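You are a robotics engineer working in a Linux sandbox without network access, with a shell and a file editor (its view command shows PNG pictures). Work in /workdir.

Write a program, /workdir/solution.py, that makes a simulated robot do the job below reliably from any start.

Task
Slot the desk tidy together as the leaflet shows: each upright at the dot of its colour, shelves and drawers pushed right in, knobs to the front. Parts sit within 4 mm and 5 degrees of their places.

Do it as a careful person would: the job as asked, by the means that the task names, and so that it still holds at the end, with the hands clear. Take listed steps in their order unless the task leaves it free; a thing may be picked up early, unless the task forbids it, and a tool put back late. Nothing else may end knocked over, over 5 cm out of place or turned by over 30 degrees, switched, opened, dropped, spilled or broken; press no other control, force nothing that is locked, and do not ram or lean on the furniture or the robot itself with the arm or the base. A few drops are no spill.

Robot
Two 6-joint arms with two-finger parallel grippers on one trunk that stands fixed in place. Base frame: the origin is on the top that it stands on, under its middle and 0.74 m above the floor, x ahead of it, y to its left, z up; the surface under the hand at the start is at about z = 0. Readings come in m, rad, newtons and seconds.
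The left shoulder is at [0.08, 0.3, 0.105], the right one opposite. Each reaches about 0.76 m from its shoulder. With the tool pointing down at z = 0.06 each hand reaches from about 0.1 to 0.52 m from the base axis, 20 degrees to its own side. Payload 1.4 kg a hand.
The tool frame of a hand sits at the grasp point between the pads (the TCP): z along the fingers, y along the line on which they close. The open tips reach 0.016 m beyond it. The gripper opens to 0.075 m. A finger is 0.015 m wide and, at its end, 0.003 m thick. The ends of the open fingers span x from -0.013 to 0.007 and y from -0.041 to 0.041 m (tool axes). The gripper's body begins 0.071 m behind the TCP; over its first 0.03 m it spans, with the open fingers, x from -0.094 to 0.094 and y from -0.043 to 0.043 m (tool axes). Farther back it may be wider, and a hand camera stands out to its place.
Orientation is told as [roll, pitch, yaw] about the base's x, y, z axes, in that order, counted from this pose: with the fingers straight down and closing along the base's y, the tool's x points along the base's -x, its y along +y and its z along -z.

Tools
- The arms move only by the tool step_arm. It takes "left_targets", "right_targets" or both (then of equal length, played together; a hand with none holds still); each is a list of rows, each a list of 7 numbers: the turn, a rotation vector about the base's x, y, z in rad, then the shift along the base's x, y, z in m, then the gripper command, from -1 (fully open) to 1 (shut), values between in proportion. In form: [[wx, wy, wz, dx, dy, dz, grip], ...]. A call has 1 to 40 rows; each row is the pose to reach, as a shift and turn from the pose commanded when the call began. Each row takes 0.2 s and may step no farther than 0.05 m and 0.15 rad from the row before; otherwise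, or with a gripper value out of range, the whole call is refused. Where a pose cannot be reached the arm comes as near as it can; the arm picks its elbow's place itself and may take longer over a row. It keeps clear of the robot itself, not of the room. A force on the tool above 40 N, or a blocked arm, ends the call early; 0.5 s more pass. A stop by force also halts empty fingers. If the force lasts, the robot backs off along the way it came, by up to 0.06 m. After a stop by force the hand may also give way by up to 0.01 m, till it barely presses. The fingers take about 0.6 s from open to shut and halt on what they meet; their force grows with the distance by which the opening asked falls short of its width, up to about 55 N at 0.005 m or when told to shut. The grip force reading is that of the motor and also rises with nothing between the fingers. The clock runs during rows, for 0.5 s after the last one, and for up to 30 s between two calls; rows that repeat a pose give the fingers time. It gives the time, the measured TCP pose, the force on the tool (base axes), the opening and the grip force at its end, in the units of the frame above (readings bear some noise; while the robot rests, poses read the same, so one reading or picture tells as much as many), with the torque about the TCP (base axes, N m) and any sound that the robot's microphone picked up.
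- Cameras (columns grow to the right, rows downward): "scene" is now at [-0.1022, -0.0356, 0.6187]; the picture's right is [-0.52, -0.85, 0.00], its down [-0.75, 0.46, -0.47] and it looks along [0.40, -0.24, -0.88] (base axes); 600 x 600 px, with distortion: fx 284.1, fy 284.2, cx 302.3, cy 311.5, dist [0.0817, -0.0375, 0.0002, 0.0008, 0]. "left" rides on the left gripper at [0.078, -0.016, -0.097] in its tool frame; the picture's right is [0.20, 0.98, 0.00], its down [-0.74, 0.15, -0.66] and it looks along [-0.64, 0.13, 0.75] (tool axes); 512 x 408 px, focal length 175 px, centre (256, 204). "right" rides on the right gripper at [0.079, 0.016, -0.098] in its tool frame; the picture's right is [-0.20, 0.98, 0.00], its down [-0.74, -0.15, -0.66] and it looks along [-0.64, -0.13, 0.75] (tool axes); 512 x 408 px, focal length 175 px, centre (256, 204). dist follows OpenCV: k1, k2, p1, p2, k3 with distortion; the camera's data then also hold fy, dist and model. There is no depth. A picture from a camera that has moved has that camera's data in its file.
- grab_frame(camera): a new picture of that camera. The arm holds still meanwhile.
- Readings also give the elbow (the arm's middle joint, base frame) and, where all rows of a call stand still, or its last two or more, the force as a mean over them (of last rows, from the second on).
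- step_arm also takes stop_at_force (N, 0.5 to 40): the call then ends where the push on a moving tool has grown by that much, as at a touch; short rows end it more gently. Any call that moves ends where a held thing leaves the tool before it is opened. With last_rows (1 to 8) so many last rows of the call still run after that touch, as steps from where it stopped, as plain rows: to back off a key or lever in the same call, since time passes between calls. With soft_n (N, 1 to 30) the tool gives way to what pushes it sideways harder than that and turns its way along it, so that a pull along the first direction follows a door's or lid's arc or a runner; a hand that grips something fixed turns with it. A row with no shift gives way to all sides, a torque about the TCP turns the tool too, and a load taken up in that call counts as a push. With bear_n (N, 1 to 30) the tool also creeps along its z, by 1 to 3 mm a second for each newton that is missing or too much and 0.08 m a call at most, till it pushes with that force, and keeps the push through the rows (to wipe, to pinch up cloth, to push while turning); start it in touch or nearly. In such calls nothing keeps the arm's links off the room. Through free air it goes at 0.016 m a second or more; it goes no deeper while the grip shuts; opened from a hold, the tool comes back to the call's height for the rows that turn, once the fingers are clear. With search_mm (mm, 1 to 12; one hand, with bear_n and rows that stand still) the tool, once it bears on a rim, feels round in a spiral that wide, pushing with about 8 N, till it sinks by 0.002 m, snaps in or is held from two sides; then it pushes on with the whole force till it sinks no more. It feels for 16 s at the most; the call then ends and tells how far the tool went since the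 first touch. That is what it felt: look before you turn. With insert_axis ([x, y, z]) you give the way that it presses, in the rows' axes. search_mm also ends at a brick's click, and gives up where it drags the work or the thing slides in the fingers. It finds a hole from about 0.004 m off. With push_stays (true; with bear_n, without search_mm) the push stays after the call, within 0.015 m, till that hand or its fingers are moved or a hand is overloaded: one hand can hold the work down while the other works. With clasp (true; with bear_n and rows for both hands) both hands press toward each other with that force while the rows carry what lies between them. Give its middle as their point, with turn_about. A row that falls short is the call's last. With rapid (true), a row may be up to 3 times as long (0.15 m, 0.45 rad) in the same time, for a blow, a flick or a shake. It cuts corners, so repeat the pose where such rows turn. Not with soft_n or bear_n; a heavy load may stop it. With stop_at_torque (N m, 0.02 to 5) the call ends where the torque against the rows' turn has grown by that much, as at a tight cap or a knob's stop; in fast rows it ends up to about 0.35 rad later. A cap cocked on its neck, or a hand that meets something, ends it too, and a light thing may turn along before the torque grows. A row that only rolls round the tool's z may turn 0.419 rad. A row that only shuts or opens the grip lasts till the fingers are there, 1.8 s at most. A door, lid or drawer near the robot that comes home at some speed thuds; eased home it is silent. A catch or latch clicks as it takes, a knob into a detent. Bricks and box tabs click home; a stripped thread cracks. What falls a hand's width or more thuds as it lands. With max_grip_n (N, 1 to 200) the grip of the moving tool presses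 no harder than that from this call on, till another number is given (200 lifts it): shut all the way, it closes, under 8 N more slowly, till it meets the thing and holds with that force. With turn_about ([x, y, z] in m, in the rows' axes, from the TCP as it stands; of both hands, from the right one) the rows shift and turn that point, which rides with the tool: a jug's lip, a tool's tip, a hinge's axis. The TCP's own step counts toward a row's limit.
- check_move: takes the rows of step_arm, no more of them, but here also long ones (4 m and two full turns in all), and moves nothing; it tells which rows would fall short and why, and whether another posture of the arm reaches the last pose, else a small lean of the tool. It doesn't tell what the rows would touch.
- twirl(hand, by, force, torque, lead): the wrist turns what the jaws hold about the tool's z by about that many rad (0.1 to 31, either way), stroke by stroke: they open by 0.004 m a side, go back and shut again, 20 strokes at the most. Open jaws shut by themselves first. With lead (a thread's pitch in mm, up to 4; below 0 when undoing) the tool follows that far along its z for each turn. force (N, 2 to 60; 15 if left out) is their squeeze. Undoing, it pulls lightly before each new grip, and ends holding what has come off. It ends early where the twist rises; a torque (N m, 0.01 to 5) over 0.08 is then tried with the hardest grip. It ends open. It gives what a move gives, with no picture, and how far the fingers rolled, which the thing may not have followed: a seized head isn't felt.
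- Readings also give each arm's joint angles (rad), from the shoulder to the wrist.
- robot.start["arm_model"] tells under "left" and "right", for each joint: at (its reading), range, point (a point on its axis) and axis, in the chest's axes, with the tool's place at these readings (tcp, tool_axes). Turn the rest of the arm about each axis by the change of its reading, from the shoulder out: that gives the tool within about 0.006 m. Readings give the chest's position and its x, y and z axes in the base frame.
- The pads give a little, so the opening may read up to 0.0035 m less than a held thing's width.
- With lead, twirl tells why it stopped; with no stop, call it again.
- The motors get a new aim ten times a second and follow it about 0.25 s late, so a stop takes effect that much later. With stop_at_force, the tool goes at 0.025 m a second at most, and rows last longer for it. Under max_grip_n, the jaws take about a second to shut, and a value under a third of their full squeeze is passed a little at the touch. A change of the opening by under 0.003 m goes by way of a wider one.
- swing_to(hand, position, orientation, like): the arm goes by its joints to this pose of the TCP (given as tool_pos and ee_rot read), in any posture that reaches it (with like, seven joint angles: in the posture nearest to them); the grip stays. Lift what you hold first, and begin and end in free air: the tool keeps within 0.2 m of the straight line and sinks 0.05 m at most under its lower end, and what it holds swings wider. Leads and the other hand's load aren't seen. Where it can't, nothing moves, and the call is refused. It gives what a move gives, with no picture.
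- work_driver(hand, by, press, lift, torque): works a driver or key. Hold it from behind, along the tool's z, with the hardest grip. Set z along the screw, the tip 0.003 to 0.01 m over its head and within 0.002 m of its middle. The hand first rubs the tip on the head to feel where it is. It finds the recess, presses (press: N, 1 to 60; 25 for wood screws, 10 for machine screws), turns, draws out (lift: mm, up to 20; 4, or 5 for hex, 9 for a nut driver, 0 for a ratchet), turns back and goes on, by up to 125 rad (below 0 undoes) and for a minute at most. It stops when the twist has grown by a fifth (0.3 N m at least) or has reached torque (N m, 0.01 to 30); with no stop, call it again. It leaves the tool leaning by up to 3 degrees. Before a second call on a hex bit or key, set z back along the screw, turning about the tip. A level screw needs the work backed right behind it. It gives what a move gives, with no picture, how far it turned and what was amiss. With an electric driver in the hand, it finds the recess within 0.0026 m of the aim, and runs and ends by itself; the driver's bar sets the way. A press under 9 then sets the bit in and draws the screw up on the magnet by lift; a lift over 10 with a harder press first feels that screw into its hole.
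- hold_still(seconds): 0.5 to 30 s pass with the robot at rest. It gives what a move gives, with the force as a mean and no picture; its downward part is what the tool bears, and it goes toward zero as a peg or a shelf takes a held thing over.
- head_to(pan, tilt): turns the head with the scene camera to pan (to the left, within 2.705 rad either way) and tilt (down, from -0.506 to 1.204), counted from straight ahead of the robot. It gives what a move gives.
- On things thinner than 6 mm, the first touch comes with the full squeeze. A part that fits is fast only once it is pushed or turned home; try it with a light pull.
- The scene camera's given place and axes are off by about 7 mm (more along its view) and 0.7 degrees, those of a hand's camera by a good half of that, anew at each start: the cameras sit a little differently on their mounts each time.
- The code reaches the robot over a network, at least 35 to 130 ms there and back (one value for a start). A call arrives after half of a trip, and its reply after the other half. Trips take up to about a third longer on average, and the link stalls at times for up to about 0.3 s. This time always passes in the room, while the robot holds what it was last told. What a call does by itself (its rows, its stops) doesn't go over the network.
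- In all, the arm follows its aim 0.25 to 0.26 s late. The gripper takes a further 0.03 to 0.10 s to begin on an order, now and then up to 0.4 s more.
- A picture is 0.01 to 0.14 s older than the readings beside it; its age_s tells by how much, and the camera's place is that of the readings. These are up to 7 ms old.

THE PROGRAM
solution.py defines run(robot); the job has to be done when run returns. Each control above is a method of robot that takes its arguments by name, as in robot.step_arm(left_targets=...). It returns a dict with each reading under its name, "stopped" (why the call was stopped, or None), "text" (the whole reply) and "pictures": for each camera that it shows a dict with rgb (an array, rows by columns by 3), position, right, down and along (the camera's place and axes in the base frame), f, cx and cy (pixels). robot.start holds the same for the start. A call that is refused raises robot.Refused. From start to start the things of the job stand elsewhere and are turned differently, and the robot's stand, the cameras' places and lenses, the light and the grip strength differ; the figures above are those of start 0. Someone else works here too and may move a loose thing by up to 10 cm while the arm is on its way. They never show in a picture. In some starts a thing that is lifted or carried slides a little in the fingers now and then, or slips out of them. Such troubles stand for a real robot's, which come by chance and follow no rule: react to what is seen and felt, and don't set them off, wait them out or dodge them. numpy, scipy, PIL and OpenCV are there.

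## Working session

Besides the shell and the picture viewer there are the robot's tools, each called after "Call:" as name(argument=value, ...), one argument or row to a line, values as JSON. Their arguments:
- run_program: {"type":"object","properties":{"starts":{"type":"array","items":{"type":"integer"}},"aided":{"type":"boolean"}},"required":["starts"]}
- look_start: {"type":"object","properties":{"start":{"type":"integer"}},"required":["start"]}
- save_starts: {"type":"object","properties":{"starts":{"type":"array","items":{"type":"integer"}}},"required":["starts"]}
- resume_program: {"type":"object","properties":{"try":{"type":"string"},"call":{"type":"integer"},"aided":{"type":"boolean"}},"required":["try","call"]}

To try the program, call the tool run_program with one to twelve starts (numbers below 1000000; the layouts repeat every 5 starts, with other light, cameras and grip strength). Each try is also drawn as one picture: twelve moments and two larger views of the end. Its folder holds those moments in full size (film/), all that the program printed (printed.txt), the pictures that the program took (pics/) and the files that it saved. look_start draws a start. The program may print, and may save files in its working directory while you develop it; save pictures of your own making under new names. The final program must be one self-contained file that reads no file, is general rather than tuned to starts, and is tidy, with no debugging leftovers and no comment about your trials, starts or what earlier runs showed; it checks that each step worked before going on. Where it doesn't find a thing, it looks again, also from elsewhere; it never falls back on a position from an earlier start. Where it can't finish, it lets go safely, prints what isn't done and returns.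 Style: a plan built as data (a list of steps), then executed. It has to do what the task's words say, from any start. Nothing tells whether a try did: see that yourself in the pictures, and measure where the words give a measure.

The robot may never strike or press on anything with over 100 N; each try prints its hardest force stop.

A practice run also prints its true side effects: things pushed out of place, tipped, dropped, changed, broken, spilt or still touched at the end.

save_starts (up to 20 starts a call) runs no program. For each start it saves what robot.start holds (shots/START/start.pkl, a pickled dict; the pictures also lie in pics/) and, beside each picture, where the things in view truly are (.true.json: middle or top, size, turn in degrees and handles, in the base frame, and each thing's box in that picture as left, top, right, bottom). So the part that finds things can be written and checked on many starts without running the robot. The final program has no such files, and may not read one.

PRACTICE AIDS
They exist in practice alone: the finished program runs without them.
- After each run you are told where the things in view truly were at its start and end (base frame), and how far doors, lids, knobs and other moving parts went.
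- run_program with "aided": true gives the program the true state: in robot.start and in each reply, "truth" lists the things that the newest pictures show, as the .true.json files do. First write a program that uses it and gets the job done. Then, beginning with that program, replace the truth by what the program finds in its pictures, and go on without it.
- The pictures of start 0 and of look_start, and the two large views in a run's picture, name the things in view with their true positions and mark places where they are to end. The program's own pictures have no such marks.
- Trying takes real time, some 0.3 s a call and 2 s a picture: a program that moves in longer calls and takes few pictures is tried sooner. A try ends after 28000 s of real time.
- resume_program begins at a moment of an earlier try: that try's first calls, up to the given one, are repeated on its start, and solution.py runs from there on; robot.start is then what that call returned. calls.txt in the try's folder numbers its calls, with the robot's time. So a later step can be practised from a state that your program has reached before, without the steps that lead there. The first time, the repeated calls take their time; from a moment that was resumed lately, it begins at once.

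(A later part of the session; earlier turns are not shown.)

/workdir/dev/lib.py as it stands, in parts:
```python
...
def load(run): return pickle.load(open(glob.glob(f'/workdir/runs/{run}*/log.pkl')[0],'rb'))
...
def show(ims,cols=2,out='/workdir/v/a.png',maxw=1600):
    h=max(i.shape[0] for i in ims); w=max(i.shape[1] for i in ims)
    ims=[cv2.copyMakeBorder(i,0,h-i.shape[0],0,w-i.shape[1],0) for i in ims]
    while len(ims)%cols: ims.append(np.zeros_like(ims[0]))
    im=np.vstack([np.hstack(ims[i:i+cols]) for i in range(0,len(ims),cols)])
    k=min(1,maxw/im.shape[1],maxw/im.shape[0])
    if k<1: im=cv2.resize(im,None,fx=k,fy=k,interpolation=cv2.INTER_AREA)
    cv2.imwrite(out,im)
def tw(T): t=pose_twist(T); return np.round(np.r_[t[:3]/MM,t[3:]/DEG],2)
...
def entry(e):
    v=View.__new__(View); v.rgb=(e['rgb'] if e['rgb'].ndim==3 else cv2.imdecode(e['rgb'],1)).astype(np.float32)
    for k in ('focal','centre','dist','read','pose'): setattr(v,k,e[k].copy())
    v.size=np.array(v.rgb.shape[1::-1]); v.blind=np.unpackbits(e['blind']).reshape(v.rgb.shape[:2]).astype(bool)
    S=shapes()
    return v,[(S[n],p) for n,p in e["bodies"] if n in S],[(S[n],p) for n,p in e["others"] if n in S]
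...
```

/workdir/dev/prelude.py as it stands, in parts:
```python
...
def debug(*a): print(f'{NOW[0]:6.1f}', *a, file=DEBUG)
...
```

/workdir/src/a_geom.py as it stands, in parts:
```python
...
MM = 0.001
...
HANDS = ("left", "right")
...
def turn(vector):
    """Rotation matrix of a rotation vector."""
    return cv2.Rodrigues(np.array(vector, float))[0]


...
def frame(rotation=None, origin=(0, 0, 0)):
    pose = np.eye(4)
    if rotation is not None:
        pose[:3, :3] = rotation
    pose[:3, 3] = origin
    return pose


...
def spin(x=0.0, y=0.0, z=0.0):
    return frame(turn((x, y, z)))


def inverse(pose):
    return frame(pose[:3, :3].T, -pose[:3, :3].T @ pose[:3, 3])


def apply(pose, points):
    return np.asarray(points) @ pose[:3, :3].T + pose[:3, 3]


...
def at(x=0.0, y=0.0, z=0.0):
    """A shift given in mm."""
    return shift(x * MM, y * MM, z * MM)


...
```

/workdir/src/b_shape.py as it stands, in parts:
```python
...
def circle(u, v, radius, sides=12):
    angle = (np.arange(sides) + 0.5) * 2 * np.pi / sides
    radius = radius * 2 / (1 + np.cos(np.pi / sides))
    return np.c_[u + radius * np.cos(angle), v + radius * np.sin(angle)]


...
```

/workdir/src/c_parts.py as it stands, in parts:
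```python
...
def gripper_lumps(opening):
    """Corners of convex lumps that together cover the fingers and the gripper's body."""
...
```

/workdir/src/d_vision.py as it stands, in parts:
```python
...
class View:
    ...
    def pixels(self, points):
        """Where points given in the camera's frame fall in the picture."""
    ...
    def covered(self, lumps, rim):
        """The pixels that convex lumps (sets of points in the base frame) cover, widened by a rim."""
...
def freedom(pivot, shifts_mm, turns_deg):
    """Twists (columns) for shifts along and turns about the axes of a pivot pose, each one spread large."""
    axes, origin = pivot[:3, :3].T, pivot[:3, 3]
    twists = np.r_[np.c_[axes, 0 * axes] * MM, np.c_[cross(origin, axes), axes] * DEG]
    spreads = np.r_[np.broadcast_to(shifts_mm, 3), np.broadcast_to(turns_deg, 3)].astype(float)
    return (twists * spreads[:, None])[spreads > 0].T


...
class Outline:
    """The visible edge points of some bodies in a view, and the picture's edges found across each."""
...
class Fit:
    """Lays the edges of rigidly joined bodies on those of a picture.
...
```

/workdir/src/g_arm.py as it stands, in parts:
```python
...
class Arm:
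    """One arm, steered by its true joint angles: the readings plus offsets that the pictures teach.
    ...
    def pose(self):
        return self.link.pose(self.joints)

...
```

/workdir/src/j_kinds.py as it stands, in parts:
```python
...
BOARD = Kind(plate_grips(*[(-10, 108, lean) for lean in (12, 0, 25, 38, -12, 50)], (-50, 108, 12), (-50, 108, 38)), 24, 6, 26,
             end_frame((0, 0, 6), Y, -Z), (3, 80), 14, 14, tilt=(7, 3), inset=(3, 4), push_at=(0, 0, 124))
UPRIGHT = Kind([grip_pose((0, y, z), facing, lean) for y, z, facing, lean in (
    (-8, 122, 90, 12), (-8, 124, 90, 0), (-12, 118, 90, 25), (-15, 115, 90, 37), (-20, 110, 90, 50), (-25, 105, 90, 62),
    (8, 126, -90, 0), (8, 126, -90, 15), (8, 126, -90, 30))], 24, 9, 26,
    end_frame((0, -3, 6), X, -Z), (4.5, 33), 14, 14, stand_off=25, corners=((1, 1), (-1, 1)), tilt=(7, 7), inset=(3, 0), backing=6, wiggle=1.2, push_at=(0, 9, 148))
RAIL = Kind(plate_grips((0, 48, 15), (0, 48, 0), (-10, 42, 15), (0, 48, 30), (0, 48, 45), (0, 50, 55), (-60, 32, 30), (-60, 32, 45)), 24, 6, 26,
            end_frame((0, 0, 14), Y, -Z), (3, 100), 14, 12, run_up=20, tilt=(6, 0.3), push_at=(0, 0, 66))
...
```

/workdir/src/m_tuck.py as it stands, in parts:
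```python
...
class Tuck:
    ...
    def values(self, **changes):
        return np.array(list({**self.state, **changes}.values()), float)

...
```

```bash
cd /workdir && cat > dev/s1.py <<'EOF'
exec(open('/workdir/dev/lib.py').read())
import re
def picks(run):
    log=load(run); D=open(glob.glob(f'/workdir/runs/{run}*/debug.txt')[0]).read()
    G=[(float(t),n) for t,n in re.findall(r'^ *([\d.]+) gripped (.*?) \[',D,re.M)]; H=[float(t) for t in re.findall(r'^ *([\d.]+) +> hover',D,re.M)]
    for t,n in G:
        if n=='base' or not any(h>t for h in H): continue
        end=min(h for h in H if h>t); seen={}
        for e in log:
            if e['tag']=='refit' and t<e['t']<=end+.01 and e['bodies'][0][0]==n: seen.setdefault(id(e['rgb']),e)
        yield n,list(seen.values())
def kind(n): return BOARD if 'board' in n else UPRIGHT
if __name__=='__main__':
  for run in sys.argv[1:]:
    for n,E in picks(run):
        v0,B0,_=entry(E[0]); ref=inverse(v0.pose)@B0[0][1]; out=[]; K=kind(n)
        for e in E:
            v,B,O=entry(e); P=v.pose@ref; piv=P@at(-8*(K is UPRIGHT)*0,-10*(K is UPRIGHT),115)@(spin(z=np.pi/2) if K is UPRIGHT else np.eye(4))
            f=Fit(v,[(B[0][0],P)],freedom(piv,(4,.5,4),(.6,4,.6)),O,12); d=tw(inverse(P@K.end)@f.motion@P@K.end)
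            out.append(f'{d[1]:5.1f}{d[2]:5.1f}{d[3]:5.1f} q{f.quality*100:.0f}')
        print(run[-6:],n[:5],'|'.join(out))
EOF
export OMP_NUM_THREADS=1; time python3 dev/s1.py 015_start0 015_start2 015_start3 015_start4
```

```text
start0 back    0.4 10.9 -0.1 q47|  0.5 14.6 -0.2 q67|  0.7 14.7 -0.3 q60|  2.2 13.2 -0.6 q44|  0.3 14.9 -0.1 q51
start0 red u   0.6 -0.1 -0.8 q88| -0.8  2.3 -0.3 q56| -0.1  2.8 -0.8 q51|  2.0  4.6 -1.2 q49| -0.0  2.7 -0.8 q57
start0 yello  -2.2 -0.3  0.1 q74| -2.4 -0.7  0.6 q63|  2.6  1.2 -1.9 q57|  2.2  0.7 -1.6 q58|  3.5  1.5 -2.5 q60
start0 green   1.5  1.2 -1.0 q79| -0.2 -0.3  0.2 q62|  1.7  1.4 -1.1 q56|  1.9  1.2 -1.1 q54|  2.2  1.2 -1.2 q52
start0 blue   -0.5 -1.2  0.2 q66| -5.4  5.9  1.6 q56| -4.4  5.6  1.3 q57| -3.5  5.6  0.9 q55| -3.5  5.4  1.0 q54
start2 back    3.9 -1.0 -1.5 q60|  0.3  0.8  0.3 q60|  0.9  0.7 -0.0 q67|  0.9  0.9 -0.1 q61|  0.9  0.8 -0.0 q62
start3 back    1.3  0.1 -0.3 q49|  1.2  0.5 -0.3 q49|  1.3  0.5 -0.3 q78|  1.3  0.5 -0.3 q75|  1.2  0.6 -0.3 q76
start3 red u   2.4  0.2 -0.7 q79| -3.5 -2.2  1.6 q58|  0.9  1.0 -0.7 q67|  1.1  1.0 -0.7 q67| -3.8 -2.4  1.9 q63
start3 yello   0.1  0.4  0.9 q65| 12.0  2.1 -5.2 q55|  3.0  1.1 -1.0 q55|  2.9  0.7 -0.5 q52|  4.3  1.4 -1.8 q54
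start4 back    0.2  0.4  0.3 q67|  0.7  0.7  0.1 q71|  1.1  0.6 -0.1 q65|  3.3  1.9 -2.0 q61|  3.3  1.5 -2.0 q48
start4 red u   0.8 -0.9 -0.7 q88|  3.2  0.1 -1.8 q70|  7.8  1.7 -4.1 q47|  2.3  0.1 -1.8 q50|  6.4 -0.5 -3.7 q51
start4 yello  -0.4  0.3  0.2 q60|  5.9 -1.1 -3.1 q48|  7.9 -1.6 -4.0 q51|  6.0  0.2 -3.1 q49|  6.7 -0.4 -3.4 q49
start4 green   1.0 -0.1 -0.9 q83|  0.6  0.0 -0.8 q53|  3.8  0.0 -1.9 q54|  5.1  0.3 -2.5 q54|  7.3  0.8 -3.5 q54
start4 blue    0.2 -0.8  1.5 q61|  2.3  0.9  0.4 q42|  3.5  0.6 -0.2 q44| -0.2  1.7  1.9 q45|  1.8  1.2  0.7 q45
start4 panda   0.4 -1.0 -0.2 q91|  0.2 -0.9  0.2 q52|  0.2 -0.8  0.2 q64|  0.2 -0.7  0.2 q62|  0.2 -0.8  0.2 q62
real	0m4.130s
user	0m3.932s
sys	0m0.152s
```

```bash
cd /workdir && cat > dev/s2.py <<'EOF'
exec(open('/workdir/dev/s1.py').read().split("if __name__")[0])
ims=[]
for run,name in zip(sys.argv[1::2],sys.argv[2::2]):
    for n,E in picks(run):
        if n.startswith(name):
            v0,B0,_=entry(E[0]); ref=inverse(v0.pose)@B0[0][1]
            for e in (E[0],E[1],E[-1]):
                v,B,O=entry(e); box=[195,0,285,270] if 'right' in 'right' else None
                o=Outline(v,[(B[0][0],v.pose@ref)],[],2); c=int(np.median(o.pixels[:,0])); box=[c-30,0,c+30,270]
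                im=cv2.resize(np.clip(v.rgb[0:270,c-30:c+30,::-1],0,255).astype(np.uint8),None,fx=4,fy=4,interpolation=cv2.INTER_CUBIC)
                for p,nn in zip(o.pixels,o.normals):
                    if abs(nn[1])>.7: cv2.circle(im,tuple((((p-box[:2]+.5)*4-.5)).round().astype(int)),1,(0,0,255),-1)
                ims.append(im)
show(ims,len(ims),maxw=2200)
EOF
python3 dev/s2.py 015_start0 blue 015_start4 red 015_start4 yellow
```

```text
(no output)
```

View /workdir/v/a.png

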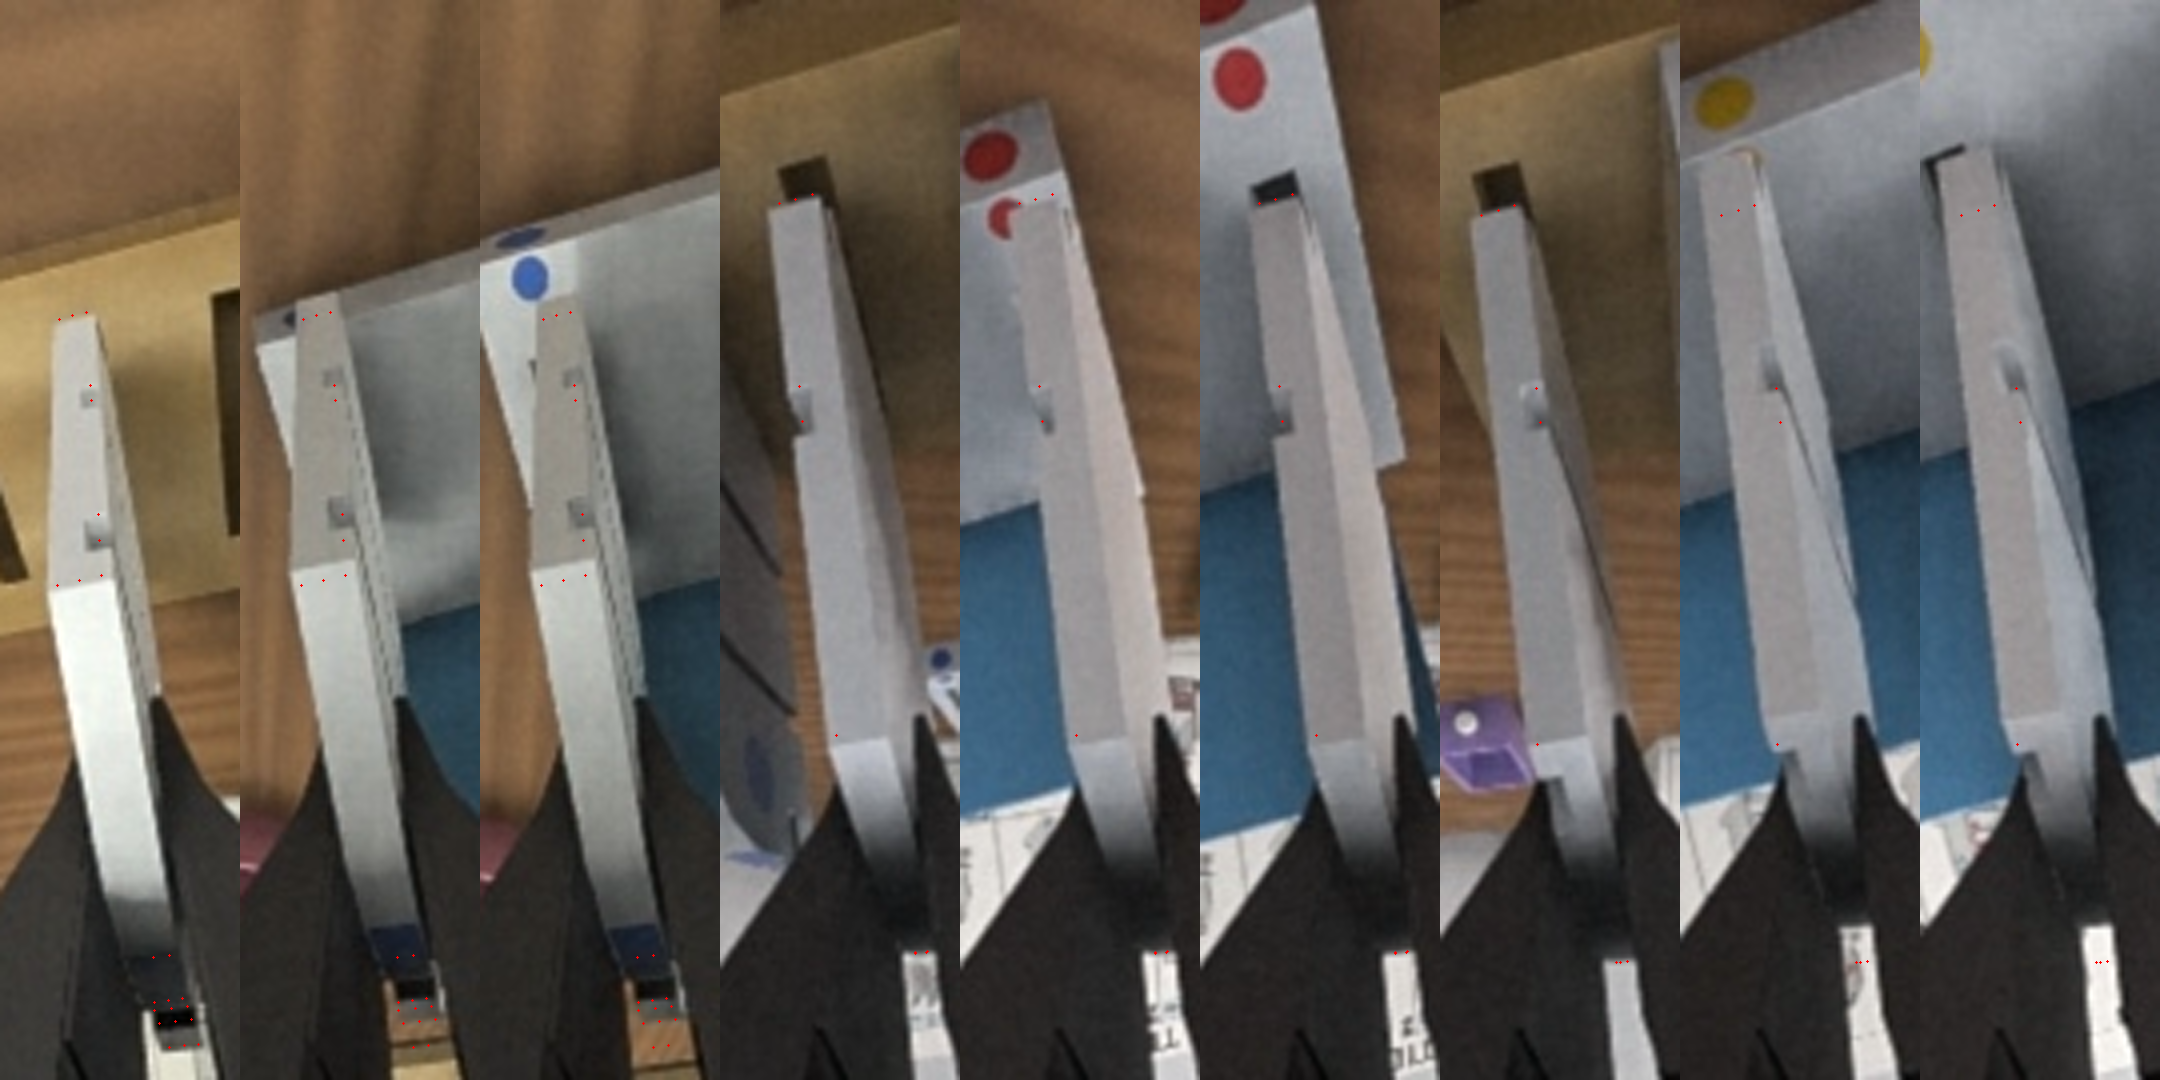

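```bash
cd /workdir && cat > dev/s3.py <<'EOF'
exec(open('/workdir/dev/s1.py').read().split("if __name__")[0])
POW=float(os.environ.get('POW',0.7)) if (os:=__import__('os')) else 0
_O=Outline
class Outline(_O):
    def expected_contrast(s,scene,eye): return np.zeros((s.count,3))
    def find_edges(s,along,contrast,reach):
        _O.find_edges(s,along,contrast,reach)
        w=np.sum(np.abs(s.normals@s.normals.T)**8,1)**-POW; s.weight=w/w.mean()*0.6
ARM={h:Arm(FakeRobot,h) for h in HANDS}
def tool_of(v,B):
    best=None
    for h,a in ARM.items():
        T=v.pose@inverse(a.mount); off=abs(apply(inverse(T)@B[0][1],B[0][0].middle)[1])
        if best is None or off<best[0]: best=off,h,T
    return best[1:]
for run in sys.argv[1:]:
    for n,E in picks(run):
        v0,B0,_=entry(E[0]); ref=inverse(v0.pose)@B0[0][1]; out=[]; K=RAIL if 'rail' in n else kind(n); h,_=tool_of(v0,B0); ims=[]
        for e in E:
            v,B,O=entry(e); P=v.pose@ref; T=v.pose@inverse(ARM[h].mount); L=gripper_lumps((K.thickness-.7)*MM)
            v.blind=v.covered(apply(T,L[[0,1,2,6,7] if h=='left' else [3,4,5,6,7]]),1)
            piv=T@at(z=8); piv=frame(P[:3,:3]@turn((0,0,np.pi/2*(K is UPRIGHT))),piv[:3,3])
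            f0=Fit(v,[(B[0][0],P)],freedom(piv,(.7,.4,.7),(.5,.4,.5)),O,4)
            P1=P@at(z=-4)
            f=Fit(v,[(B[0][0],P1)],freedom(piv,(3,.4,6),(.5,3,.5)),O,24); d=tw(inverse(piv)@f.motion@P1@inverse(P)@piv)
            out.append(f'q{f0.quality*100:.0f} {d[0]:5.1f}{d[2]:5.1f}{d[4]:5.1f} q{f.quality*100:.0f}')
        print(run[-6:],n[:5],' |'.join(out))
EOF
export OMP_NUM_THREADS=1; time python3 dev/s3.py 015_start0 015_start2 015_start3 015_start4;  POW=1 python3 dev/s3.py 015_start0 015_start2 015_start3 015_start4
```

```text
start0 back  q43  -0.6-12.1  0.2 q74 |q39   0.0-16.2 -0.9 q67 |q35  -0.1-16.7 -0.9 q57 |q32   0.0-16.9 -1.1 q54 |q32  -1.5-14.7  1.1 q52
start0 red u q81   0.0  0.7  0.4 q81 |q49  -0.2 -4.5  1.7 q64 |q53  -0.4 -4.3  1.7 q72 |q52  -0.1 -4.5  1.9 q71 |q50  -0.2 -4.5  1.8 q68
start0 yello q77   3.2 -0.7  0.5 q76 |q68   3.2 -0.7  0.4 q67 |q72   1.5  0.5 -0.4 q74 |q74   3.0 -0.6  0.4 q73 |q73   1.0  0.9 -0.6 q73
start0 green q76   0.4 -1.3  1.0 q76 |q68   0.4 -2.3  2.4 q71 |q73   0.4 -1.3  1.1 q73 |q73   0.3 -1.3  1.2 q73 |q70   0.2 -2.1  2.5 q73
start0 blue  q67   0.2  1.0 -0.2 q67 |q65  -0.4 -4.4  1.4 q69 |q65  -0.4 -4.4  1.3 q69 |q63  -0.3 -4.5  1.3 q69 |q63  -0.6 -3.9  1.2 q67
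start2 back  q61   0.9 -1.4 -0.4 q77 |q64   1.1 -0.8 -1.1 q80 |q57   0.9 -1.1 -0.2 q78 |q74   0.7 -1.8 -0.0 q75 |q57   0.8 -1.6 -0.1 q76
start3 back  q67   0.6 -1.7 -0.3 q69 |q67   0.6 -1.6 -0.4 q67 |q66   0.6 -1.7 -0.3 q67 |q63   0.6 -1.9 -0.3 q65 |q65   0.6 -1.6 -0.3 q66
start3 red u q70  -1.1  0.0  1.1 q71 |q66  -0.7 -0.0  1.9 q66 |q67  -1.2 -0.0  1.0 q69 |q73  -1.1 -0.1  0.9 q74 |q71  -1.0  0.2  1.8 q74
start3 yello q67   0.7 -0.9  1.0 q71 |q62  -2.4  1.0 -0.7 q64 |q69  -2.4  0.9 -0.6 q70 |q68   0.0 -0.6  0.6 q68 |q66  -1.3  0.3  0.0 q66
start4 back  q59   0.8 -0.0 -0.1 q59 |q58   0.9 -1.0 -0.1 q59 |q56   1.1 -2.4 -0.1 q57 |q53   0.1 -3.7 -2.0 q59 |q42   0.1 -3.4 -2.0 q54
start4 red u q81  -1.5  2.3 -0.3 q83 |q72   1.0 -0.5  2.9 q72 |q81   1.2  0.5  0.9 q81 |q82  -0.6  1.7  0.1 q77 |q81  -0.9  1.9 -0.0 q74
start4 yello q75   0.3 -0.3  0.1 q75 |q52  -0.9 -6.0  3.4 q73 |q46  -0.7 -6.0  3.1 q70 |q47  -0.5 -6.0  3.5 q73 |q47  -0.6 -6.0  3.6 q73
start4 green q76  -1.0  2.0  0.3 q74 |q75   0.9  0.2  0.8 q75 |q75   0.8  0.1  0.9 q75 |q77   0.8  0.1  0.9 q77 |q72   0.8  0.1  1.0 q74
start4 blue  q74   0.5  0.1  0.9 q73 |q73  -0.0  0.4  0.9 q73 |q76   0.1  0.4  0.8 q76 |q77  -0.2  0.3  1.3 q77 |q74   0.3  0.2  0.9 q76
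start4 panda q67   0.6  1.2 -0.6 q67 |q55   2.5 -0.3 -0.1 q58 |q56   2.4 -0.1 -0.2 q57 |q57   3.0 -0.9 -0.3 q62 |q59   3.8 -1.6  0.9 q59
start0 back  q34  -0.5-11.9  0.2 q75 |q41  -2.1-10.2  3.4 q54 |q28  -2.5 -8.9  3.6 q34 |q37  -1.7-10.8  2.8 q56 |q20  -1.9-14.2  1.7 q57
start0 red u q84  -0.0  0.7  0.3 q84 |q42  -0.2 -4.5  1.8 q63 |q43  -0.4 -4.3  1.7 q74 |q48  -0.1 -4.5  1.9 q69 |q41  -0.2 -4.5  1.8 q67
start0 yello q74   3.3 -0.7  0.5 q75 |q69   3.2 -0.7  0.4 q66 |q69   3.0 -0.6  0.4 q72 |q75   3.1 -0.6  0.4 q73 |q74   3.2 -0.7  0.5 q71
start0 green q75   0.3 -1.3  1.0 q75 |q67   0.4 -2.3  2.4 q69 |q71   0.3 -1.3  1.1 q71 |q70   0.3 -1.4  1.2 q70 |q68   0.2 -2.1  2.5 q71
start0 blue  q68   0.2  1.0 -0.1 q68 |q69  -0.5 -4.1  1.3 q68 |q64  -0.4 -4.5  1.3 q69 |q64  -0.3 -4.5  1.3 q68 |q62  -0.5 -4.0  1.2 q67
start2 back  q48   1.0 -1.1 -0.4 q81 |q49   1.1 -0.7 -1.0 q85 |q47   0.9 -0.9 -0.1 q85 |q54   0.8 -1.4 -0.0 q83 |q56   0.8 -1.3 -0.0 q83
start3 back  q72   0.6 -1.8 -0.3 q76 |q74   0.6 -1.7 -0.4 q77 |q73   0.6 -1.7 -0.3 q73 |q71   0.6 -1.8 -0.3 q72 |q72   0.6 -2.0 -0.3 q73
start3 red u q73  -1.1  0.0  1.2 q73 |q66  -0.6 -0.0  1.9 q65 |q65  -1.1 -0.0  1.2 q67 |q73  -1.1 -0.1  1.0 q73 |q72  -0.6 -0.0  1.9 q73
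start3 yello q66   1.2 -1.2  1.3 q71 |q64   1.1 -1.0  1.2 q64 |q62   2.4 -2.1  1.9 q68 |q66  -0.9 -0.0  0.1 q67 |q62   2.5 -2.1  1.9 q67
start4 back  q55   0.7  1.9 -0.1 q58 |q55   1.2 -5.9  0.3 q64 |q54   1.1 -2.3 -0.1 q55 |q56   0.1 -3.8 -1.9 q60 |q43   0.1 -3.3 -2.0 q57
start4 red u q82  -1.4  2.2 -0.3 q82 |q73   1.6 -0.8  3.2 q69 |q81   1.2  0.5  0.9 q81 |q82  -0.9  1.9 -0.1 q71 |q81  -0.9  1.9 -0.0 q74
start4 yello q76   0.3 -0.3  0.1 q76 |q48  -1.0 -5.9  3.4 q70 |q41  -0.7 -6.0  3.1 q67 |q44  -0.5 -6.0  3.5 q72 |q43  -0.7 -5.9  3.6 q71
start4 green q73  -0.9  2.0  0.3 q71 |q72   0.9  0.2  0.8 q72 |q72   0.8  0.0  0.9 q72 |q75  -2.2  3.1 -0.2 q72 |q67   0.9  0.1  1.0 q69
start4 blue  q71   0.5  0.1  0.9 q70 |q71  -0.0  0.4  0.9 q71 |q75  -0.1  0.6  0.7 q75 |q76  -0.3  0.4  1.3 q76 |q73  -1.0  0.7  1.5 q72
start4 panda q69   0.5  1.3 -0.6 q65 |q54   2.6 -0.4 -0.1 q51 |q54  -1.4  3.4 -2.5 q55 |q52   3.1 -1.0 -0.1 q62 |q55   2.0  0.1 -0.3 q54
real	0m7.133s
user	0m6.819s
sys	0m0.304s
```

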